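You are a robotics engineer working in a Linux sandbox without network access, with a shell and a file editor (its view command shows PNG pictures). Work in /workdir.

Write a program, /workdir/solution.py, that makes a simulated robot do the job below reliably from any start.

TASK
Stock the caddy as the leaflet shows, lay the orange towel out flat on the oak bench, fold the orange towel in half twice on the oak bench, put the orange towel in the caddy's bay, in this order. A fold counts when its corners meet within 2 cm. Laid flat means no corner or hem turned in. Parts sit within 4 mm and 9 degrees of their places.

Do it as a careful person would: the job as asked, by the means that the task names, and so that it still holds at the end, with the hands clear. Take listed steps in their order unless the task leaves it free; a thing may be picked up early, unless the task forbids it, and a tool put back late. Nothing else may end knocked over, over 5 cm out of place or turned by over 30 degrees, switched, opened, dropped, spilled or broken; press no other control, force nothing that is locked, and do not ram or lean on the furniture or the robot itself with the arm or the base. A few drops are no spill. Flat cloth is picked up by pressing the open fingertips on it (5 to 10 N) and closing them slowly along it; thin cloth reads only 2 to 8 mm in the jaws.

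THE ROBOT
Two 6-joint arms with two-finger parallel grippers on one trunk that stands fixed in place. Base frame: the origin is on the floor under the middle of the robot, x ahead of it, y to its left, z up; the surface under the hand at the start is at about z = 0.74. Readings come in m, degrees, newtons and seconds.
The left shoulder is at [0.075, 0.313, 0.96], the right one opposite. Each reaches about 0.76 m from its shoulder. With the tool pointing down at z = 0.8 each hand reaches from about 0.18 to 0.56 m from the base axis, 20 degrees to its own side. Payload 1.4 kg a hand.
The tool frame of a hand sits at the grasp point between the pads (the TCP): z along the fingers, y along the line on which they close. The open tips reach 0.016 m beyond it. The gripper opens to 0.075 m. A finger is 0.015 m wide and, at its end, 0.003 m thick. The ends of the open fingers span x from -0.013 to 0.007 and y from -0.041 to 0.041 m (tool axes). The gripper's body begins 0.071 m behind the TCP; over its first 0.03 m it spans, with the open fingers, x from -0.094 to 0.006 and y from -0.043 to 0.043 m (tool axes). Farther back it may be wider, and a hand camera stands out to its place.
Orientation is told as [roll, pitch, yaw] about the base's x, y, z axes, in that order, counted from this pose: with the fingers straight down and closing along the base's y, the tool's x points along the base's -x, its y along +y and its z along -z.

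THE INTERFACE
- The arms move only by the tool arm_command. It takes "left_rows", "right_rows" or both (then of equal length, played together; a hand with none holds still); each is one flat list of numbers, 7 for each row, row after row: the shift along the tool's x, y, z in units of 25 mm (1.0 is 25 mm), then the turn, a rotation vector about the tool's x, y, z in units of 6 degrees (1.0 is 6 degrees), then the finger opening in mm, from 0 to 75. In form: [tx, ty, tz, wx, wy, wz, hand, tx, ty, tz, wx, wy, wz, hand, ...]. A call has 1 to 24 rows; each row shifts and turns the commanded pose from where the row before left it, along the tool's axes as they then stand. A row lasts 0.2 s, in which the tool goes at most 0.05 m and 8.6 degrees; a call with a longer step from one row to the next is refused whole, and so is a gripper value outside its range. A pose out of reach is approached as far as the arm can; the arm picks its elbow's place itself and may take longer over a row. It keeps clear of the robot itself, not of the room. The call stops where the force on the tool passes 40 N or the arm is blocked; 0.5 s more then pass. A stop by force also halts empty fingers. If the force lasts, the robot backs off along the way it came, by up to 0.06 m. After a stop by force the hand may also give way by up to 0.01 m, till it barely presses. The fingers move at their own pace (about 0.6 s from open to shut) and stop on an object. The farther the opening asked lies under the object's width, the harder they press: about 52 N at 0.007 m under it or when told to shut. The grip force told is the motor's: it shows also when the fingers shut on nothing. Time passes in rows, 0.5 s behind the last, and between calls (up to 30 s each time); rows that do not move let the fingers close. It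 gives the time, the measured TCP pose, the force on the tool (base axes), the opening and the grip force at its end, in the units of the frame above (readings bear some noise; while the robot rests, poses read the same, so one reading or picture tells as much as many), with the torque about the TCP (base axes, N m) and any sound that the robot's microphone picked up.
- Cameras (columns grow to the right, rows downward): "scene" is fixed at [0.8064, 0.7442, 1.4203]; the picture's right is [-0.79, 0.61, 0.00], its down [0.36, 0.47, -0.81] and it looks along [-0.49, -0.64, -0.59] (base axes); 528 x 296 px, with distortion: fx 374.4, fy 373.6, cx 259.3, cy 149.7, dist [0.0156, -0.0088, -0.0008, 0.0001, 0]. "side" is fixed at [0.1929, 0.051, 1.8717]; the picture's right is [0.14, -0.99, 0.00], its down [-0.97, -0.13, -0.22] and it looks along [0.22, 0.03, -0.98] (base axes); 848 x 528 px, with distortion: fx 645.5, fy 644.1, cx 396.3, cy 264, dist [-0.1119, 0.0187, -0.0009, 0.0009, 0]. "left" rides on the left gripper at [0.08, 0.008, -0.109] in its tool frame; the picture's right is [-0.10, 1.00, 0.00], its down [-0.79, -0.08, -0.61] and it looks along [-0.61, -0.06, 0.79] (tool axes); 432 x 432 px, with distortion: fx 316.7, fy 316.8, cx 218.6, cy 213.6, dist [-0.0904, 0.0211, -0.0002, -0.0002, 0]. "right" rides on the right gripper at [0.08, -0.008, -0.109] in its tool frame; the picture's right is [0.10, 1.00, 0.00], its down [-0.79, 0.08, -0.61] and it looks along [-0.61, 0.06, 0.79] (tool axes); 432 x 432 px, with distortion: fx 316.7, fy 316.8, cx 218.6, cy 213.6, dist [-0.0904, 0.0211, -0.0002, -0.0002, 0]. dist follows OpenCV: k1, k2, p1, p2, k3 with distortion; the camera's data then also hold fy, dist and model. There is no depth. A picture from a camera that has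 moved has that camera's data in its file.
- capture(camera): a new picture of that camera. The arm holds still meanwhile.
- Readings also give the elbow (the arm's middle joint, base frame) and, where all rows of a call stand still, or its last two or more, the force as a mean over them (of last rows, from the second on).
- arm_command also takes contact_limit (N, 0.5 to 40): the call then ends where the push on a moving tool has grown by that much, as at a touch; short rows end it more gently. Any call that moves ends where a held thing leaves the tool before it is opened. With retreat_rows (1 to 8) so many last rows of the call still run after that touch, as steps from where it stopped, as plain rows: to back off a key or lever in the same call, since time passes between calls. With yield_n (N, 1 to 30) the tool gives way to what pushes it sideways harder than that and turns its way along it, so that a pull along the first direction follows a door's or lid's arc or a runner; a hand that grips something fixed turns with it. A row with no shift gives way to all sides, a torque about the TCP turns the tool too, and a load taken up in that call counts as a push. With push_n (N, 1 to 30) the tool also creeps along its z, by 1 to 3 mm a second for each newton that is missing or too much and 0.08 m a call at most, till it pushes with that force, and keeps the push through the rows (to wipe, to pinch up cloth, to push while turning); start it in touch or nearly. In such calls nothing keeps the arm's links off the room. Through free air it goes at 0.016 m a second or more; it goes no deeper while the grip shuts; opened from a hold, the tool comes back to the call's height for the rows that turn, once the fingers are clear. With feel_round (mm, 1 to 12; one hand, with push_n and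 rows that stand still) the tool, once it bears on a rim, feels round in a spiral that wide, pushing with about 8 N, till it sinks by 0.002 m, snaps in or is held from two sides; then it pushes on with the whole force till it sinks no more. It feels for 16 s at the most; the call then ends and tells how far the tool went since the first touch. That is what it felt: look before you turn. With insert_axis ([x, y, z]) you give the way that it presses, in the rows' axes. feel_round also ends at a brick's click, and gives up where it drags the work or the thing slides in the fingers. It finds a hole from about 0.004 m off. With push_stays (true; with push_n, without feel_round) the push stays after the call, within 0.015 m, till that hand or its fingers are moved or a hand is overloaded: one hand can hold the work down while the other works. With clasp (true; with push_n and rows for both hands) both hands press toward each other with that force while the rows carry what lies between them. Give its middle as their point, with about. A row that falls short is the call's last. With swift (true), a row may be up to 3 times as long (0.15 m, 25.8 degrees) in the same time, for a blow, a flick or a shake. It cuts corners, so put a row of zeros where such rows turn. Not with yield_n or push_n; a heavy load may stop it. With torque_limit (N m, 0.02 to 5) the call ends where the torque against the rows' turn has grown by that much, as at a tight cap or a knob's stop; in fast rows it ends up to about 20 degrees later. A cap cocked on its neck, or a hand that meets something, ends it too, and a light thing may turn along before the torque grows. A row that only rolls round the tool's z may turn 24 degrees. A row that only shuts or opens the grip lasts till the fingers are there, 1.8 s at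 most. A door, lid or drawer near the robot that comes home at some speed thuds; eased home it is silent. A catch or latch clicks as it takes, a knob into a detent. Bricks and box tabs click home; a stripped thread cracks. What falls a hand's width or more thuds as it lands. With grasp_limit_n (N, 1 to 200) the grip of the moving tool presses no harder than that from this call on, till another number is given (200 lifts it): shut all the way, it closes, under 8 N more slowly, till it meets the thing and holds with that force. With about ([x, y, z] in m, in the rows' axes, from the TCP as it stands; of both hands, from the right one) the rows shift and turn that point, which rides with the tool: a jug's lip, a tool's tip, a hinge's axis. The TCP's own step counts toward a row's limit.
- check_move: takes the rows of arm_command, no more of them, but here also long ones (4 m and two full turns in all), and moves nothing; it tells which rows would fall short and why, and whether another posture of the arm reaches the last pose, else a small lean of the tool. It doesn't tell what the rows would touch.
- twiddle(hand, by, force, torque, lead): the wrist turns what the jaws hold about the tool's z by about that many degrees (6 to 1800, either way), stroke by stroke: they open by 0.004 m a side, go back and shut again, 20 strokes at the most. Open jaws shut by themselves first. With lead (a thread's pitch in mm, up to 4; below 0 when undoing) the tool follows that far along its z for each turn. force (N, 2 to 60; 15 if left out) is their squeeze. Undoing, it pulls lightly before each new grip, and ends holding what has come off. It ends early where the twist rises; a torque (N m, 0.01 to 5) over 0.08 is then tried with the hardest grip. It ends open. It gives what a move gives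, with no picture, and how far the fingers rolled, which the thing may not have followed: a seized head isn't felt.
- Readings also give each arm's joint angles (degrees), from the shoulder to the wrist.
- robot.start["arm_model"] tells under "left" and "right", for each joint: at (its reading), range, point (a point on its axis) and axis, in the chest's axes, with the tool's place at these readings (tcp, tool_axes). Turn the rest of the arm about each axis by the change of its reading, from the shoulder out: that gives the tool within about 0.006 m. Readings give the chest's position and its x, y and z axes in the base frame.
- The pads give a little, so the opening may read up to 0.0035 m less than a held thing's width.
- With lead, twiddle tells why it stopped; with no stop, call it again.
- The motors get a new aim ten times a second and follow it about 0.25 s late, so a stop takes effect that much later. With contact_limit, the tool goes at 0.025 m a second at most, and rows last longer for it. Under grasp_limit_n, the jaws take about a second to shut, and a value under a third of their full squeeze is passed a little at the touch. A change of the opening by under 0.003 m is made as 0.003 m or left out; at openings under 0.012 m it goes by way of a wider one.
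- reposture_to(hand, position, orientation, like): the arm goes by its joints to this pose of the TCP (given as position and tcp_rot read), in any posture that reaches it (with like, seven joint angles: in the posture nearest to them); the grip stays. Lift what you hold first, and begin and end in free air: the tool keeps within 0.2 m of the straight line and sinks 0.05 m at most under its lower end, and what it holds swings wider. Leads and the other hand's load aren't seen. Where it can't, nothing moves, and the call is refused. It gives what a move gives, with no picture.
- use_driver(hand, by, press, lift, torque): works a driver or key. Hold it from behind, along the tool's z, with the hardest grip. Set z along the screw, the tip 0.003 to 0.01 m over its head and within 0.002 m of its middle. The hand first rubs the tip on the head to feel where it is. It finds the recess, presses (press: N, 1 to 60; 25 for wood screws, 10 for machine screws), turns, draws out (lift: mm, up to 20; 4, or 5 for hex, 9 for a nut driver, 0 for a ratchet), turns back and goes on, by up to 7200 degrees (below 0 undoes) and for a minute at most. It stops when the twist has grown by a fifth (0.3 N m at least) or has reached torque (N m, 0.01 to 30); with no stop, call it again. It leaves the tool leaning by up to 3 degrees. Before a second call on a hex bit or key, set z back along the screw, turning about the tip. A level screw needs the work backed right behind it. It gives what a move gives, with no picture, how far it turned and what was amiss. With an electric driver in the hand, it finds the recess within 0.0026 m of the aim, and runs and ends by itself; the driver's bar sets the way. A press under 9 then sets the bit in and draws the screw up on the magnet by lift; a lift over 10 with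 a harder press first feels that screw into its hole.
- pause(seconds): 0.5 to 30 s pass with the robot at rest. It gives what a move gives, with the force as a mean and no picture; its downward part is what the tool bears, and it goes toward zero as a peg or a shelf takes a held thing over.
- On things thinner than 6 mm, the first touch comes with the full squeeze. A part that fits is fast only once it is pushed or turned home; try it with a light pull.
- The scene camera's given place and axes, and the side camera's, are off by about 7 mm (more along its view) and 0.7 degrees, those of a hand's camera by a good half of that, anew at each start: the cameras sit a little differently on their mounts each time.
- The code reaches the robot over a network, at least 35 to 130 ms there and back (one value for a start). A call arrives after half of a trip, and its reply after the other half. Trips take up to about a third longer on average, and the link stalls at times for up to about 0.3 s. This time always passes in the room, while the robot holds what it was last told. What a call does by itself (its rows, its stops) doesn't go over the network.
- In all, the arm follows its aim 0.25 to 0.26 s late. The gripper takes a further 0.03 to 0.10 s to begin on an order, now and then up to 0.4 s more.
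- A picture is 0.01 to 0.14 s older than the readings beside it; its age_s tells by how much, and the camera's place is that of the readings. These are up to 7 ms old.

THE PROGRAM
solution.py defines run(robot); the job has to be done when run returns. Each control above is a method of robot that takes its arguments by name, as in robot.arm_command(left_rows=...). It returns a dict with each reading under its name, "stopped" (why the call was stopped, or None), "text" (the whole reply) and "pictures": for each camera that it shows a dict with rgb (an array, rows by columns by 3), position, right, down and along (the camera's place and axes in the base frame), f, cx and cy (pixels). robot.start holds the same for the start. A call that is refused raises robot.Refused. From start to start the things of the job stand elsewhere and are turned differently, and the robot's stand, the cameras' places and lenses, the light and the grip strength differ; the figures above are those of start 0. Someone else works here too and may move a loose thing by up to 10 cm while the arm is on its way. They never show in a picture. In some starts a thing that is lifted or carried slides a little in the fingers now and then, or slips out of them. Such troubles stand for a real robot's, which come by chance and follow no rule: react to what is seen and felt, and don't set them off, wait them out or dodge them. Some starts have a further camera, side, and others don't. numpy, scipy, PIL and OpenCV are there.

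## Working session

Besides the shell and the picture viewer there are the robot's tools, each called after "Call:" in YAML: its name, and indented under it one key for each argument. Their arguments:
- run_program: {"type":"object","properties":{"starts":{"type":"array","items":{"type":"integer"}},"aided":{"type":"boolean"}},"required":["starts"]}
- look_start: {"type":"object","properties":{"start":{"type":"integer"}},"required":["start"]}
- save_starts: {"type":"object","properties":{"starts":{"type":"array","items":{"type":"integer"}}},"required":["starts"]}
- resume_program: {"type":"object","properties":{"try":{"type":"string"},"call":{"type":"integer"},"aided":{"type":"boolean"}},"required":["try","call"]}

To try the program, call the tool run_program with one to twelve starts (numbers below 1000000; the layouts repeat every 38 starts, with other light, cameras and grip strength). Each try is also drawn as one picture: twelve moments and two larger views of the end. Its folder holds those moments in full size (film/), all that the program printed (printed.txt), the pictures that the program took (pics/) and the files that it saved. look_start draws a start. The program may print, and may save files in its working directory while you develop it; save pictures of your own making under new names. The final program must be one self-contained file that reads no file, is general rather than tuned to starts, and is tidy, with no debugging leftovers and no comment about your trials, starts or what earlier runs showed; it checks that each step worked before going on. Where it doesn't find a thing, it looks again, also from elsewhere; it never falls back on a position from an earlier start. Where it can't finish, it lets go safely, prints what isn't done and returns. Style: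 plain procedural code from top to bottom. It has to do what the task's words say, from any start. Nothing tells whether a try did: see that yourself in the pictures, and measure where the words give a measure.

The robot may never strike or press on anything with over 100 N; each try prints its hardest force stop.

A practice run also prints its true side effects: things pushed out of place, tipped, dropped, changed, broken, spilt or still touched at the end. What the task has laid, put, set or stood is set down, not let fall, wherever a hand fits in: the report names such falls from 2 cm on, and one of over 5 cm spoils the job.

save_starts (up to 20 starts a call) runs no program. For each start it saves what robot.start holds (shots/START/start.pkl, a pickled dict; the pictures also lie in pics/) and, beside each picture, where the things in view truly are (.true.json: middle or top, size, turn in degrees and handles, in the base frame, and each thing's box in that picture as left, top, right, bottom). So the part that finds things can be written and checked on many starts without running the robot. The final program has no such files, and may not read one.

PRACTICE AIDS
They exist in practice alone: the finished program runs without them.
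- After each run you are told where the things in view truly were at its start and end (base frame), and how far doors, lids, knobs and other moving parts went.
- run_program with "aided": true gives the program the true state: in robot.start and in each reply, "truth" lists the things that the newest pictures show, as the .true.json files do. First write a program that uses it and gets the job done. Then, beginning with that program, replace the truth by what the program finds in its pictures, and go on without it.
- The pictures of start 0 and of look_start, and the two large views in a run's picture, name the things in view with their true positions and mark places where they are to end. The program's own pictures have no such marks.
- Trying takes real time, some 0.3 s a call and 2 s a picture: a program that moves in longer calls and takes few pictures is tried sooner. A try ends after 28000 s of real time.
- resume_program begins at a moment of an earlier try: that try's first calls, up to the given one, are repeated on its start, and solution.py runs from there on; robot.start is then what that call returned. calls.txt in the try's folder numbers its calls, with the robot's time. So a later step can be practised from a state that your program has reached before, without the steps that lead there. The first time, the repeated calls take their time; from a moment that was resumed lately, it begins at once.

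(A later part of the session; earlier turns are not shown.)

```bash
cd /workdir && for s in 154 160 165; do echo == $s; grep -v -E "odds|pair|creases|nudge" runs/038_start$s/log.txt | awk '/ fold2 /{c++} c==1' | cut -c1-330 | head -36; done; diff src_035/towel.py src/towel.py | head -150
```

```text
== 154
1070 #136 fold2 0.054 [(4.2, 'left', array([ 0.342,  0.186,  0.744, -8.817, 12.   , -7.958])), (-31.4, 'right', array([ 0.329,  0.192,  0.744,  3.183, 42.   , -7.958]))]
1070 #136 travel l 0.0 0.006 [0.075 0.028]
1073 #136 move l 11  [0.3401 0.1849 0.7917] [-3.7 -3.6 -1.4] 53.6  stops so far: 1
1074 #136 move l 4  [0.3443 0.1892 0.7745] [ 0.4  0.6 -0.5] 53.6  stops so far: 1
1081 #136 pressed left [ 0.8  2.5 -0.3 -0.2  0.3  0.7] [0.7, -0.7, 12.7] stops so far: 1
1085 #137 move l 15 t [0.342  0.1727 0.7603] [19.6 -5.6 17.3] 9.7  stops so far: 1
1086 #137 closed left [ -1.7 -15.   -0.1   0.6   0.1   2.8] [-1.0, 3.6, 14.6] 0.0097 scoop 0 stops so far: 1
1087 #137 move l 4  [0.3422 0.1743 0.773 ] [0.1 0.8 2.7] 8.3  stops so far: 1
1087 #137 holds {'left': array([ 0.33860793,  0.16230187,  0.74272279, -8.81749975, 12.        , -7.95774715])}
1087 #137 TOWEL 2pinched [[303, 210, 755], [240, -84, 743], [241, -86, 749], [294, 177, 797]] 0.48 0.798 
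1087 #137 station 6.0 {'l': [0.334, 0.131, 0.791, -8.817, 12.0, 4.9]}
1087 #137 station 5.8 {'l': [0.327, 0.08, 0.832, -8.817, 16.0, 12.95]}
1087 #137 station 5.8 {'l': [0.318, 0.022, 0.838, -8.817, 16.0, 22.05]}
1087 #137 station 4.9 {'l': [0.311, -0.024, 0.813, -8.817, 7.0, 17.64]}
1090 #137 move l 19 t [0.3331 0.1326 0.8032] [ 19.3 162.2 -25.4] 8.3  left hand out of reach, approached as far as the arm can: row 5 (row 5: the arm would meet the other arm; short by 0.021 m and 2.0 degrees) | stops so far: 1
1090 #137 PUT DOWN [0.0083]
1090 #137 station 6.0 {'l': [0.331, 0.134, 0.787, -8.45, 12.0, 3.848]}
1090 #137 station 5.9 {'l': [0.331, 0.134, 0.768, -8.45, 12.0, 0.0]}
1092 #137 move l 7 t [0.3645 0.2532 0.7539] [ 31.4 119.5 -30.8] 8.1  stops so far: 1
1095 #137 move l 11 t [0.3675 0.266  0.7821] [ 4.1 19.1 27. ] 37.8 stopped in row 8 (left hand): the arm was blocked (hand on something outside); the commanded pose is now the measured one stops so far: 2
1095 #137 TOWEL opened [[319, 270, 751], [245, 7, 745], [249, 10, 750], [331, 301, 775]] 0.5 0.781 
1095 #137 station 6.0 {'l': [0.364, 0.247, 0.798, -9.712, 18.0, 0.0]}
1098 #137 move l 14  [0.3652 0.2539 0.7949] [  1.8   7.1 -20.3] 49.7  stops so far: 2
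1098 #137 travel r 0.0 0.02 [0.027 0.075]
1101 #137 move r 13  [ 0.2902 -0.3924  0.9752] [ 0.2 -2.4  5.2] 75.0  stops so far: 2
1101 #137 travel l 0.0 0.017 [0.029 0.083]
1105 #137 move l 13  [0.2375 0.0422 0.9732] [-2.1  0.  -4.5] 74.6  stops so far: 2
1105 #138 travel l 0.0 0.019 [0.079 0.137]
1106 #138 move l 5  [0.3006 0.0011 0.9772] [1.1 0.1 3.7] 74.6  stops so far: 2
1106 #139 travel l 0.0 0.018 [0.14  0.075]
1110 #139 move l 13  [0.2899 0.3895 0.9674] [-0.1 -0.5 -2.6] 74.6  stops so far: 2
1110 #139 travel r 0.0 0.011 [0.076 0.081]
1112 #139 move r 11  [ 0.2341 -0.1027  0.9809] [-0.4 -0.9 -0.3] 75.0  stops so far: 2
1112 #140 travel r 0.0 0.013 [0.081 0.137]
1114 #140 move r 6  [ 0.2958 -0.0564  0.9761] [ 2.   0.1 -0.4] 75.0  stops so far: 2
1114 #141 travel r 0.0 0.019 [0.136 0.075]
== 160
1245 #151 fold2 0.054 [(4.1, 'left', array([ 0.31 ,  0.188,  0.744, -0.131, 12.   , -7.958])), (1.9, 'right', array([ 0.35 ,  0.185,  0.744, 11.869, 42.   , -7.958]))]
1245 #151 travel l 0.0 0.008 [0.075 0.03 ]
1249 #151 move l 12  [0.3158 0.1892 0.7915] [ 4.2 -0.7 -1.6] 53.6  
1250 #151 move l 4  [0.3104 0.1898 0.7747] [-1.2 -0.1 -0.3] 53.6  
1256 #151 pressed left [-1.5  1.9 -0.1 -0.5 -0.1  0.4] [0.5, -0.2, 2.3] left hand out of reach, approached as far as the arm can: row 1 (row 1: the arm would meet the robot's body; short by 0.015 m and 3.0 degrees)
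1260 #152 move l 15 t [0.3107 0.1742 0.7627] [ 30.3 -12.9  16.5] 4.7  
1260 #152 closed left [ -0.9 -15.1   2.4   0.1  -0.2   2.2] [-2.1, 1.9, 5.8] 0.0047 scoop 0 
1262 #152 move l 3  [0.3284 0.1661 0.7859] [17.7 -8.7 15.7] 4.7  
1262 #152 holds {'left': array([ 0.30842683,  0.16248065,  0.74294589, -0.1305733 , 12.        , -7.95774715])}
1262 #152 TOWEL 2pinched [[262, -101, 743], [274, -104, 766], [311, 143, 791], [305, 178, 776]] 0.46 0.791 
1262 #152 station 6.0 {'l': [0.308, 0.13, 0.791, -0.131, 12.0, 4.9]}
1262 #152 station 5.8 {'l': [0.308, 0.076, 0.832, -0.131, 7.0, 12.95]}
1262 #152 station 5.8 {'l': [0.307, 0.015, 0.838, -0.131, 7.0, 22.05]}
1262 #152 station 4.9 {'l': [0.307, -0.034, 0.813, -0.131, 7.0, 17.64]}
1264 #152 move l 19 t [0.3163 0.1132 0.8201] [  6.6 152.1  -8.8] 4.3  left hand out of reach, approached as far as the arm can: row 6 (row 6: the arm would meet the other arm; short by 0.008 m and 1.0 degrees) | the left forearm leant on something, up to 10 N
1264 #152 PUT DOWN [0.0043]
1264 #152 station 5.8 {'l': [0.315, 0.115, 0.803, 1.004, 7.0, 5.686]}
1264 #152 station 5.9 {'l': [0.315, 0.115, 0.768, 1.004, 12.0, 0.0]}
1267 #152 move l 8 t [0.3357 0.2473 0.7647] [ 19.6 132.5 -20. ] 4.3  
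1270 #152 move l 12 t [0.3661 0.3011 0.7679] [30.4 57.5  2.7] 48.2  
1270 #152 TOWEL opened [[237, 5, 743], [249, 5, 766], [320, 303, 759], [324, 307, 743]] 0.5 0.766 
1270 #152 station 5.9 {'l': [0.336, 0.244, 0.808, 0.03, 16.0, 0.0]}
1273 #152 move l 13  [0.3604 0.3708 0.7827] [ 24.3 127.3 -42.4] 50.4  
1273 #152 travel r 0.0 0.014 [0.054 0.075]
1276 #152 move r 12  [ 0.2884 -0.3938  0.9699] [-1.6 -3.8 -0.1] 74.9  
1276 #152 travel l 0.0 0.005 [0.002 0.073]
1280 #152 move l 16  [ 0.2339 -0.0087  0.9738] [ 2.1 -1.  -4.6] 74.9  
1280 #153 travel l 0.0 0.021 [0.073 0.158]
1281 #153 move l 6  [0.3754 0.0287 0.9715] [ 6.3 -2.4 -0.5] 74.9  
1281 #154 travel l 0.0 0.026 [0.157 0.075]
1285 #154 move l 13  [0.2862 0.3927 0.9774] [-3.8  2.7  7.4] 74.9  
1285 #154 travel r 0.0 0.011 [0.074 0.078]
1288 #154 move r 13  [ 0.232  -0.0572  0.9842] [-0.9  2.5 -0.9] 74.9  
1288 #154 MOVED beige supplies tray [0.409, 0.392, 0.746] [0.416, 0.47, 0.746] 0
1288 #155 travel r 0.0 0.016 [0.077 0.144]
1289 #155 move r 5  [ 0.3191 -0.0598  0.9767] [2.8 0.9 2.1] 74.9  
== 165
974 #123 fold2 0.054 [(3.6, 'left', array([ 0.266,  0.178,  0.744,  1.101, -6.   , -7.958])), (-13.4, 'right', array([ 0.306,  0.181,  0.744, 13.101, 30.   , -7.958]))]
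974 #123 travel l 0.0 0.005 [0.074 0.027]
977 #123 move l 10  [0.2693 0.1748 0.7858] [-3.3 -5.4 -6. ] 53.6  stops so far: 1
978 #123 move l 3  [0.2724 0.1828 0.774 ] [-0.1  2.6  0.3] 53.6  stops so far: 1
990 #123 pressed left [ 7.   0.2 -0.  -1.   1.2  0.7] [-0.5, -1.3, 12.0] stops so far: 1
994 #124 move l 15 t [0.2805 0.1629 0.7596] [-3.9  0.2 15.7] 8.4  stops so far: 1
995 #124 closed left [  8.2 -16.4   0.4  -0.8   1.1   3.3] [-0.7, 2.7, 11.4] 0.0084 scoop 0 stops so far: 1
996 #124 move l 4  [0.2803 0.1648 0.7746] [-0.4  1.   5.6] 6.9  stops so far: 1
996 #124 holds {'left': array([ 0.27346119,  0.15116086,  0.74297687,  1.1014518 , -6.        , -7.95774715])}
996 #124 TOWEL 2pinched [[239, 185, 766], [232, -107, 743], [233, -109, 749], [241, 159, 803]] 0.48 0.803 
996 #124 station 6.0 {'l': [0.274, 0.12, 0.791, 1.101, -6.0, 4.9]}
996 #124 station 5.8 {'l': [0.274, 0.07, 0.832, 1.101, -2.0, 12.95]}
996 #124 station 5.1 {'l': [0.275, 0.012, 0.838, 1.101, -2.0, 13.23]}
996 #124 station 4.2 {'l': [0.275, -0.034, 0.813, 1.101, -2.0, 8.82]}
998 #124 move l 18 t [0.2851 0.1254 0.8001] [  4.3 161.8 -28.7] 6.9  left hand out of reach, approached as far as the arm can: row 4 (row 4: the arm would meet the other arm; short by 0.013 m and 3.0 degrees) | stops so far: 1
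998 #124 PUT DOWN [0.0069]
998 #124 station 6.0 {'l': [0.279, 0.125, 0.785, 1.231, -6.0, 0.819]}
998 #124 station 5.6 {'l': [0.279, 0.125, 0.768, 1.231, 0.0, 0.0]}
1001 #124 move l 7 t [0.291  0.2753 0.7581] [  7.5 149.7 -25.9] 6.9  stops so far: 1
1004 #124 move l 12 t [0.2829 0.3216 0.777 ] [-8.2 48.9 18.7] 46.2 stopped in row 12 (left hand): the force on the tool passed its limit at 43 N (the readings are from after the stop); the commanded pose is now the measured one stops so far: 2, the hardest at 43 N
1004 #124 TOWEL opened [[240, 339, 744], [234, 36, 743], [235, 34, 749], [240, 341, 768]] 0.5 0.777 
1004 #124 station 6.0 {'l': [0.285, 0.272, 0.803, 2.435, -2.0, 0.0]}
1006 #124 move l 10  [0.289  0.282  0.8031] [ -1.9   9.3 -15.4] 50.2  stops so far: 2, the hardest at 43 N
1006 #124 travel r 0.0 0.015 [0.064 0.075]
1009 #124 move r 13  [ 0.2894 -0.3941  0.9682] [-0.6 -4.1 -1.8] 75.0  stops so far: 2, the hardest at 43 N
1009 #124 travel l 0.0 0.021 [0.032 0.061]
1012 #124 move l 10  [0.216  0.034  0.9738] [ 1.1  0.6 -2.3] 75.0  stops so far: 2, the hardest at 43 N
1012 #125 travel l 0.0 0.01 [0.06  0.162]
1014 #125 move l 6  [0.3288 0.028  0.9771] [ 1.7 -0.6  1. ] 75.0  stops so far: 2, the hardest at 43 N
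1014 #126 travel l 0.0 0.011 [0.164 0.075]
1017 #126 move l 12  [0.2912 0.3913 0.9692] [ 1.2  1.3 -0.8] 75.0  stops so far: 2, the hardest at 43 N
1017 #126 travel r 0.0 0.016 [0.075 0.064]
1020 #126 move r 12  [ 0.2118 -0.1072  0.9938] [1.2 0.6 9.6] 75.0  stops so far: 2, the hardest at 43 N
1020 #127 travel r 0.0 0.017 [0.072 0.118]
1022 #127 move r 6  [ 0.2693 -0.0591  0.9732] [ 1.3  2.5 -5.3] 75.0  stops so far: 2, the hardest at 43 N
1022 #128 travel r 0.0 0.025 [0.118 0.075]
573,577c573,575
< def lay_flat(middle, ahead, held):
<     """Spreads the towel on the patch, best not by the hem that faces the way held. Gives it as it is then seen, or None.
< 
<     A towel that lies doubled opens only when its top layer alone is caught, so it is pinched more finely."""
<     missed, thick = [], 0
---
> def lay_flat(middle, ahead):
>     """Spreads the towel on the patch. Gives it as it is then seen, or None."""
>     missed, held = [], None
582d579
<         doubled = held is not None and cloth["area"] < 0.6 * SIDE ** 2
584,585c581
<         opening -= 0.006 * (doubled + thick)
<         holds, way = plan_laying(cloth, 15 + 90 * (count - len(missed) - thick), held, missed, ahead, opening, margin)
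---
>         holds, way = plan_laying(cloth, 15 + 90 * (count - len(missed)), held, missed, ahead, opening, margin)
587,594c583,584
<             missed, thick, held = [] if draw_out(cloth, 225 + 90 * (count - len(missed)), middle, opening, margin) else missed + [cloth["middle"]], 0, None
<         elif not (felt := pinch(holds, opening, 8, np.zeros(3), THINNEST)):
<             missed.append((holds["left"] + holds["right"])[:3] / 2)
<         elif doubled and thick < 2 and has_cloth(holds, 0.0058):
<             log('THICK')  #dev
<             release({hand: np.zeros(3) for hand in holds}, opening)
<             thick += 1
<         else:
---
>             missed, held = [] if draw_out(cloth, 225 + 90 * (count - len(missed)), middle, opening, margin) else missed + [cloth["middle"]], None
>         elif felt := pinch(holds, opening, 8, np.zeros(3), THINNEST):
597c587,589
<             missed, thick, held = [], 0, way
---
>             missed, held = [], way
>         else:
>             missed.append((holds["left"] + holds["right"])[:3] / 2)
600a593,611
> def open_strip(cloth, middle, ahead):
>     """Hangs the once folded towel by the near corners of its top layer alone, and lays it on the patch."""
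>     box, opening = box_of(cloth), 0.04
>     first = int(np.argmin(box[:, 0] + np.roll(box[:, 0], -1)))
>     for _ in range(4):
>         merit, holds, way = plan_hanging(cloth, box[first], box[(first + 1) % 4], ahead, opening, 0.016)
>         log('open strip', opening, round(merit, 1), holds)  #dev
>         if merit < -5:
>             return
>         felt = pinch(holds, opening, 7, np.zeros(3), THINNEST)
>         if felt and max(width_now(hand) for hand in holds) < 0.0058:
>             snap('pinched', ('scene',))  #dev
>             return hang_and_lay(felt, way, middle, ahead, 0.05)
>         if felt:
>             log('THICK')  #dev
>             release({hand: np.zeros(3) for hand in holds}, opening)
>         opening += -0.005 if felt else 0.004
> 
> 
610c621
<            2: {"opening": 0.054, "push": 12, "beyond": 0.006, "step": 0.0075, "scoop": 32, "least": 0.0035},
---
>            2: {"opening": 0.054, "push": 12, "beyond": 0.006, "step": 0.0075, "scoop": 0, "least": 0.0035},
669c680
<     release({hand: way for hand in holds}, PINCHES[layers]["opening"] + 0.012, 0.03, rise=0.006)
---
>     release({hand: way for hand in holds}, PINCHES[layers]["opening"] + 0.012, 0.03, rise=0.006 * (layers == 1))
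687c698
<         aims = {"left": 0.002 * way + 0.004 * outward["right"], "right": 0.007 * way + 0.009 * outward["right"]}
---
>         aims = {"left": 0.004 * way + 0.007 * outward["right"], "right": 0.010 * way + 0.014 * outward["right"]}
711,712c722,751
<         end = met[0] + mirrored(holds[hand][:3] - taken[0], way) - 0.003 * way - 0.004 * across
<         turn_over(holds, {hand: end}, way, 2, {hand: [(met[0] + 0.008 * across, met[0] + 0.06 * across, way)]})
---
>         end = met[0] + mirrored(holds[hand][:3] - taken[0], way) - 0.003 * way - 0.002 * across
>         turn_over(holds, {hand: end}, way, 2, {hand: [(met[0] + 0.008 * across, met[0] + 0.06 * across, way), (met[0] - 0.006 * way, met[0] - 0.036 * way, -across)]})
>     return bool(holds)
> 
> 
> def unfold(cloth, misses):
>     """One hand takes the upper half of the twice folded towel by its hems and turns it back. False if it doesn't catch just these two."""
>     box = box_of(cloth)
>     taken, fold = (part[np.argsort(part[:, 0])] for part in np.split(box[np.argsort(box[:, 1])], 2))
>     way, plans = unit(fold.mean(0) - taken.mean(0)), []
>     how = dict(PINCHES[4], opening=0.056 + 0.004 * misses, beyond=0.004, step=0.008, scoop=0, least=0.0055)
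>     for hand in OTHER:
>         merit, hold = edge_options(hand, cloth, taken[0] + np.outer((0.06, 0.078), unit(taken[1] - taken[0])), -way, (0, -12, 12), how)[0]
>         end = hold[:3] + (SIDE - 2 * how["opening"] + 0.01) * way
>         plans.append((min(merit, hold_options(hand, [(0, end + 0.015 * UP, hold[3], 0)], 10, LOW_TILTS)[0][0]), hand, above(hold, 0.005), end))
>     log('unfold', [(round(p[0], 1), p[1], p[2].round(3)) for p in plans])  #dev
>     _, hand, hold, end = max(plans, key=lambda plan: plan[0])
>     park(OTHER[hand])
>     holds = pinch_hem({hand: hold}, way, how)
>     if holds and has_cloth(holds, 0.0115):
>         log('THICK')  #dev
>         release({hand: -way}, how["opening"])
>         return False
>     if holds:
>         snap('upinched', ('scene',))  #dev
>         note_towel(fold.mean(0), way, (SIDE / 2, SIDE / 4))
>         if carry(arc(holds, {hand: np.array([*end[:2], holds[hand][2] + 2 * PLY])}, way, ARC), THINNEST):
>             release({hand: way}, 0.066, 0.04)
>         else:
>             put_down(holds)
733c772
<     hems = sorted(box[np.argsort(box[:, 1])[:2]], key=lambda corner: corner[0])
---
>     hems = sorted(box[np.argsort({'hems': box[:, 1], 'crease': -box[:, 0], 'spine': -box[:, 1]}[VAR['side']])[:2]], key=lambda corner: corner[0] + corner[1])
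```

```bash
cd /workdir && cat src/move.py
```

```text
# ---------------------------------------------------------------- moving
# Rows are steps from the commanded pose, which is kept in state["aim"]. Friction holds each joint back by its
# lag, so the aim leads by that much along the way the joint last turned.

LAG = np.array([0.3, 0.8, 0.55, 0.4, 0.35, 0.35])
STIFFNESS = np.radians([80, 80, 80, 10, 10, 10])
BACKLASH = np.array([0.1, 0, 0, 0, 0, 0])
STILL = [0.0] * 6


def read_pose(hand):
    reply = state["reply"]
    return np.array(reply[hand + "_position"]), Rotation.from_euler("xyz", reply[hand + "_tcp_rot"], degrees=True).as_matrix() @ TOOL_DOWN


def joints_now(hand):
    return joints_for(hand, *read_pose(hand)) + state["loose"][hand]


def tool_now(hand):
    return true_pose(hand, joints_now(hand))


def width_now(hand):
    return state["reply"][hand + "_grip_width"]


def play(rows, **options):
    """Plays rows, a list for each hand; tells why they were stopped, if they were."""
    for first in range(0, len(next(iter(rows.values()))), 24):
        flat = {hand + "_rows": [float(x) for row in part[first:first + 24] for x in row] for hand, part in rows.items()}
        before = {hand: joints_now(hand) for hand in rows}
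        state["reply"] = state["robot"].arm_command(**flat, **options)
        for hand in rows:
            state["loose"][hand] = np.clip(before[hand] - joints_for(hand, *read_pose(hand)), -BACKLASH, BACKLASH)
        if state["reply"]["stopped"]:
            for hand in rows:
                state["aim"][hand] = read_pose(hand)
            return state["reply"]["stopped"]
    return None


def command(paths, touching=False, opening=None):
    """Leads each hand through its list of joint readings; the lists are equally long. The fingers go evenly to the opening, if one is given."""
    aims, runs = {}, {}
    for hand, path in paths.items():
        last, way, runs[hand] = joints_now(hand), state["way"][hand], np.zeros(6)
        aims[hand] = [state["aim"][hand]]
        for q in path:
            moving = np.abs(q - last) > 0.06
            turned = np.where(moving, np.sign(q - last), way)
            runs[hand] = np.where(turned == way, runs[hand], 0) + np.abs(q - last) * moving
            way, last = turned, np.where(moving, q, last)
            aims[hand].append(pose_for(hand, q + LAG * way))
        state["way"][hand], state["aim"][hand] = way, aims[hand][-1]
    rows = {hand: [] for hand in paths}
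    for k in range(len(path)):
        steps = {hand: (a[k + 1][0] - a[k][0], rotvec(a[k][1].T @ a[k + 1][1])) for hand, a in aims.items()}
        count = max(int(max(np.linalg.norm(shift) / 0.048, np.linalg.norm(turn) / 0.145)) + 1 for shift, turn in steps.values())
        for hand, (shift, turn) in steps.items():
            for part in range(count):
                axes = aims[hand][k][1] @ rot(turn * part / count)
                rows[hand].append([*(shift @ axes / count / 0.025), *(np.degrees(turn) / count / 6), state["grip"][hand]])
    for hand in paths:
        rows[hand].append(STILL + [state["grip"][hand]])
        if opening is not None:
            rows[hand] = [row[:6] + [1000 * width] for row, width in zip(rows[hand], np.linspace(np.clip(width_now(hand), 0, 0.075), opening, len(rows[hand])))]
            state["grip"][hand] = 1000 * opening
    stopped = play(rows)
    for hand, path in paths.items():
        if not stopped and not touching:
            state["loose"][hand] = np.where(runs[hand] > 0.6, -BACKLASH * state["way"][hand], state["loose"][hand])
            q, aimed = joints_now(hand), joints_for(hand, *state["aim"][hand])
            missed = np.linalg.norm(pose_for(hand, q)[0] - pose_for(hand, path[-1])[0]) > 0.02
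            state["aim"][hand] = pose_for(hand, np.where((runs[hand] > 0.4) | missed, q + LAG * state["way"][hand], aimed))
        log('move', hand[0], len(rows[hand]), 't' * touching, np.round(tool_now(hand)[0], 4), np.round((tool_now(hand)[0] - true_pose(hand, path[-1])[0]) * 1000, 1), round(width_now(hand) * 1000, 1), stopped or '', extra())  #dev
    return stopped


def set_grip(hands, opening, **options):
    for hand in hands:
        state["grip"][hand] = opening * 1000.0
    return play({hand: [STILL + [opening * 1000.0]] for hand in hands}, **options)


def levers(hand, point, q=None):
    """How a point of the tool moves for each degree of each joint."""
    q = joints_now(hand) if q is None else q
    places = np.array([p + R @ point for p, R in (pose_for(hand, q + 0.1 * e) for e in np.eye(7, 6, -1))])
    return (places[1:] - places[0]).T / 0.1


def aim_at(hand, q, count=1):
    """Takes the aim to these joint readings in so many rows. Gives how far the tool went."""
    before, start, rows = joints_now(hand), tool_now(hand)[0], []
    count = max(count, steps_between(state["aim"][hand], pose_for(hand, q), 0.03))
    for between in np.linspace(joints_for(hand, *state["aim"][hand]), q, count + 1)[1:]:
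        (p, R), aim = state["aim"][hand], pose_for(hand, between)
        rows.append([*((aim[0] - p) @ R / 0.025), *(np.degrees(rotvec(R.T @ aim[1])) / 6), state["grip"][hand]])
        state["aim"][hand] = aim
    play({hand: rows + [STILL + [state["grip"][hand]]]})
    turned = joints_now(hand) - before
    state["way"][hand] = np.where(np.abs(turned) > 0.08, np.sign(turned), state["way"][hand])
    log('nudge', hand[0], np.round((tool_now(hand)[0] - start) * 1000, 1), np.round(state['reply'][hand + '_contact_force'], 1), state['reply']['stopped'] or '')  #dev
    return tool_now(hand)[0] - start


def nudge(hand, down, aside=(0, 0, 0)):
    """Lowers the aim by a small step and shifts it with the least turn of the joints. Gives how far the tool went."""
    p, R = state["aim"][hand]
    point = state["held"][hand]["at"] if state["held"][hand] else np.zeros(3)
    return aim_at(hand, joints_for(hand, p - down * UP, R) + np.linalg.pinv(levers(hand, point)) @ aside)


def give_of(hand, point, force, q=None):
    """How far the joints give when the tool's point bears straight down with this force."""
    return -force * np.degrees(levers(hand, point, q)[2]) / STIFFNESS


def bearing_down(hand, point, force):
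    """The aim, as joint readings, at which the tool's point bears straight down with this force."""
    turns = give_of(hand, point, force)
    return joints_now(hand) + turns + np.clip(turns, -LAG, LAG)


def press(hand, point, force):
    """Bears down on what the tool's point touches. Gives how far the tool went."""
    return aim_at(hand, bearing_down(hand, point, force), 2)


def poses_between(a, b, count):
    turn = rotvec(a[1].T @ b[1])
    return [(a[0] + (b[0] - a[0]) * k / count, a[1] @ rot(turn * k / count)) for k in range(1, count + 1)]


def steps_between(a, b, step):
    return int(max(np.linalg.norm(b[0] - a[0]) / step, np.linalg.norm(rotvec(a[1].T @ b[1])) / 0.12)) + 1


def straight(hand, a, b, step):
    return [read_joints(hand, *pose) for pose in poses_between(a, b, steps_between(a, b, step))]


def by_joints(hand, a, b, step):
    count = int(max(np.abs(b - a).max() / 6.5, np.linalg.norm(pose_for(hand, a)[0] - pose_for(hand, b)[0]) / step)) + 1
    return [a + (b - a) * k / count for k in range(1, count + 1)]


def slide(hand, goal, step=0.02):
    """Moves the tool in a straight line."""
    return command({hand: straight(hand, tool_now(hand), goal, step)})


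def settle(hand, place, within):
    """Corrects the tool's place till it is within so much of the one wanted."""
    for _ in range(6):
        off = place - tool_now(hand)[0]
        if np.linalg.norm(off * [1, 1, 0.6]) < within:
            break
        nudge(hand, 0.0, np.clip(off, -0.004, 0.004))


def look(hand):
    picture = state["robot"].capture(camera=hand)
    view = hand_view(hand, picture["pictures"][hand], width_now(hand))
    view["joints"] = view["joints"] + state["loose"][hand]
    place_view(view)
    keep(view, picture)  #dev
    return view


# ---------------------------------------------------------------- keeping clear

ENVELOPES = {"yellow": [(0.078, 0.012), (0.108, 0.0165)], "white": [(0.086, 0.016)], "red": [(0.074, 0.025), (0.086, 0.017), (0.128, 0.005)],
             "blue": [(0.09, 0.018), (0.128, 0.0105)], "pink": [(0.108, 0.011)], "purple": [(0.055, 0.0135), (0.084, 0.0085)], "green": [(0.056, 0.026)]}
HAND_BALLS = np.array([[-0.044, 0, -0.125, 0.04], [0.088, 0, -0.118, 0.026], [-0.005, 0, -0.003, 0.02]]
                      + [[x, side * y, z, r] for side in (-1, 1) for x, y, z, r in ((-0.045, 0.075, -0.07, 0.03), (-0.06, 0.02, -0.04, 0.022))])
WALL_Y = -0.6


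@functools.lru_cache(None)
def gripper_balls(millimetres):
    """The gripper as balls in tool axes, rows of place and radius: first the two blades, then the rest."""
    half, blades = millimetres / 2000.0, []
    for back in np.linspace(0, 0.058, 7):
        low, high = max(-0.09, -0.009 - 1.45 * back), 0.007 - 0.09 * back
        for s in np.linspace(-1, 1, 2 + int((high - low) / 0.016)):
            thick = 0.003 + back * (0.12 + 0.26 * (1 - s * s))
            blades += [[(low + high + s * (high - low)) / 2, side * y, 0.016 - back, 0.0] for side in (-1, 1) for y in (half, half + thick)]
    outer = max(0.046, half + 0.024)
    rest = [[x, y, z, 0.004] for x in (-0.09, -0.067, -0.044, -0.021, 0.002) for y in np.linspace(-outer, outer, 9) for z in (-0.066, -0.097)]
    rest += [[x, y, -0.048, 0.004] for x in (-0.07, -0.044, -0.018) for y in (-outer, -half - 0.014, half + 0.014, outer)]
    rest += [[-0.044, 0, z, 0.042] for z in (-0.125, -0.16, -0.19)] + [[x, 0, -0.128, 0.009] for x in (0.0, 0.015, 0.03, 0.045, 0.06)]
    return np.array(blades), np.array(rest + [[0.088, 0, -0.118, 0.03]])


def supply_balls(thing):
    angle = np.linspace(0, 2 * math.pi, 8, endpoint=False)
    heights = np.linspace(0, HEIGHTS[thing["name"]], 6)
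    radii = [next(r for top, r in ENVELOPES[thing["name"]] if top >= h - 1e-6) for h in heights]
    own = np.array([[r * math.cos(a), r * math.sin(a), h] for h, r in zip(heights, radii) for a in angle])
    return np.column_stack([thing["at"] + own @ thing["axes"].T, np.zeros(len(own))])


def outside(a, b):
    """Distance from a body, given the distances beyond two of its faces that meet squarely."""
    return np.hypot(np.maximum(a, 0), np.maximum(b, 0)) + np.minimum(np.maximum(a, b), 0)


def gap_to_supply(thing, points):
    own = (points - thing["at"]) @ thing["axes"]
    out = np.hypot(own[:, 0], own[:, 1])
    return np.min([outside(out - r, np.maximum(own[:, 2] - top, -own[:, 2])) for top, r in ENVELOPES[thing["name"]]], axis=0)


def gap_to_box(thing, half, top, points):
    own = np.abs((points - thing["at"]) @ thing["axes"])
    return outside(outside(own[:, 0] - half[0], own[:, 1] - half[1]), points[:, 2] - top)


def gaps(points, without=()):
    """Distance of each point from all that stands about, but for what is named in without."""
    found = [points[:, 1] - WALL_Y, outside(points[:, 0] - 0.14, points[:, 2] - 0.93)]
    if "bench" not in without:
        found.append(points[:, 2] - BENCH_Z)
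    for name, thing in state["things"].items():
        if name in without:
            continue
        if name in PROFILES:
            found.append(gap_to_supply(thing, points))
        elif name == "leaflet":
            x, y, z = ((points - thing["at"]) @ thing["axes"]).T
            face = np.max([z * math.cos(LEAFLET_SLOPE) - x * math.sin(LEAFLET_SLOPE), z - LEAFLET_TOP, x - 0.22], axis=0)
            found.append(outside(face, np.abs(y) - LEAFLET_HALF) - 0.006)
        elif name == "caddy":
            in_bay = np.min(BAY_HALF - np.abs(((points - thing["at"]) @ thing["axes"])[:, :2] - BAY_MIDDLE[:2]), axis=1)
            found.append(np.maximum(gap_to_box(thing, CADDY_HALF, CADDY_TOP, points), np.minimum(in_bay, points[:, 2] - CADDY_FLOOR)))
        else:
            half, top = (TRAY_HALF, TRAY_TOP) if name == "tray" else (thing["half"], thing["top"])
            found.append(gap_to_box(thing, half, top, points))
    return np.min(found, axis=0)


def arm_parts(hand, pose, q):
    """The elbow, the wrist, and the way of the link beyond the wrist."""
    out = heading(q[0])
    upper, link = (math.sin(a) * out + math.cos(a) * UP for a in np.radians([q[1], q[1] + q[2] + q[3]]))
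    return ARM_BASE[hand] + SHOULDER_OUT * out + UPPER_ARM * upper, pose[0] - pose[1] @ WRIST_TO_TCP - WRIST_LINK * link, link


def arm_balls(hand, q):
    """The forearm, the wrist's motors and the gripper as a few balls, rows of place and radius."""
    p, R = pose_for(hand, q)
    elbow, wrist, link = arm_parts(hand, (p, R), q)
    hinge = cross(link, heading(q[0] + 90))
    arm = [[*(elbow + part * (wrist - elbow)), 0.05] for part in (0, 0.25, 0.5, 0.75)]
    arm += [[*(wrist + along * link + out * hinge), r] for along, out, r in ((0, 0, 0.055), (0.037, 0.06, 0.035), (0.074, 0.006, 0.036), (0.074, 0.066, 0.038))]
    return np.vstack([arm, np.column_stack([p + HAND_BALLS[:, :3] @ R.T, HAND_BALLS[:, 3]])])


def apart(a, b):
    """The distance between two sets of balls."""
    return float((np.linalg.norm(a[:, None, :3] - b[:, :3], axis=2) - a[:, None, 3] - b[:, 3]).min())


def clearance(hand, pose, opening, held=None, without=(), q=None):
    """The least distance of the hand, its forearm and what it holds from anything else."""
    p, R = pose
    balls = np.vstack(gripper_balls(round(opening * 1000)) + ((supply_balls(held),) if held else ()))
    elbow, wrist, _ = arm_parts(hand, pose, joints_for(hand, p, R) if q is None else q)
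    points = np.vstack([p + balls[:, :3] @ R.T, wrist + np.linspace(0, 0.8, 5)[:, None] * (elbow - wrist)])
    camera = points[len(balls) - (len(supply_balls(held)) if held else 0) - 1]
    own_arm = np.linalg.norm((camera - ARM_BASE[hand])[:2]) - 0.085
    return min(float((gaps(points, without) - np.append(balls[:, 3], [0.045] * 5)).min()), own_arm)


def within_reach(hand, pose):
    return min(joint_margin(read_joints(hand, *pose)), joints_for(hand, *pose)[2] - JOINT_LOW[2] + 6)


def raised(hand, pose, z):
    """The pose at height z or above, drawn toward the arm as far as its reach needs."""
    p = np.array([pose[0][0], pose[0][1], max(z, pose[0][2])])
    for _ in range(12):
        if z <= pose[0][2] or within_reach(hand, (p, pose[1])) > 0:
            break
        p = p + 0.015 * unit((ARM_BASE[hand] - p) * [1, 1, 0])
    return p, pose[1]


def travel(hand, goal, without=()):
    """Takes the hand to the goal by the lowest way that keeps clear of everything."""
    start, held = tool_now(hand), state["held"][hand]
    opening, step = max(width_now(hand), state["grip"][hand] / 1000.0), 0.028 if held else 0.04
    ends = [(pose[0], clearance(hand, pose, opening, held, without)) for pose in (start, goal)]
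    best, other = None, arm_balls(OTHER[hand], joints_now(OTHER[hand]))
    for lift in np.arange(0, 0.25, 0.03):
        z = min(start[0][2], goal[0][2]) + lift
        up, over = raised(hand, start, z), raised(hand, goal, z)
        first, second = read_joints(hand, *up), read_joints(hand, *over)
        path = straight(hand, start, up, 0.02) + [first] if z > start[0][2] + 0.005 else []
        path += by_joints(hand, first, second, step)
        path += [second] + straight(hand, over, goal, 0.02) if z > goal[0][2] + 0.005 else [read_joints(hand, *goal)]
        spare = 1.0
        for q in by_halves(path):
            pose = true_pose(hand, q)
            need = min([0.025] + [gap + 0.25 * np.linalg.norm(pose[0] - p) for p, gap in ends]) - 0.003
            spare = min(spare, clearance(hand, pose, opening, held, without, q) - need, (joint_margin(q) + 3) / 500, apart(arm_balls(hand, q), other) - 0.008)
        if best is None or spare > best[0]:
            best = spare, path
        if spare >= 0:
            break
    log('travel', hand[0], round(lift, 2), round(best[0], 3), np.round([e[1] for e in ends], 3))  #dev
    return command({hand: best[1]})


def by_halves(path):
    return path + [(a + b) / 2 for a, b in zip(path, path[1:])]


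def park(hand):
    side = np.sign(ARM_BASE[hand][1])
    if side * tool_now(hand)[0][1] < 0.36 or tool_now(hand)[0][2] < 0.93:
        travel(hand, (np.array([0.29, side * 0.39, 0.97]), tool_axes(side * 15, 0)))


def lookout(hand, target, turn, tilt, distance):
    """A clear pose from which the hand's camera sees the target, near the wanted turn from the arm's way, tilt and distance."""
    place, _ = mount_of(hand)
    yaw, best = bearing(target - ARM_BASE[hand]), None
    options = [(abs(more) + 0.7 * abs(lean) + 200 * farther + 40 * (1 - part), more, lean, farther, part) for more in (0, 10, 20, 30, 40)
               for lean in (0, -12, 12) for farther in (0, 0.04, 0.09, 0.15) for part in (1.0, 0.5)]
    for _, more, lean, farther, part in sorted(options):
        R = tool_axes(yaw + part * turn, tilt + more, lean)
        pose = target - R @ (place + (distance + farther) * unit([-0.38, -0.04 * np.sign(place[1]), 0.92])), R
        if within_reach(hand, pose) > 2 and clearance(hand, pose, state["grip"][hand] / 1000.0, state["held"][hand]) > state["berth"]:
            best = pose
            break
    return best


def look_at(hand, target, turn=0, tilt=0, distance=0.28):
    pose = lookout(hand, np.asarray(target, float), turn, tilt, distance)
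    if pose is None:
        return None
    travel(hand, pose)
    return look(hand)
```

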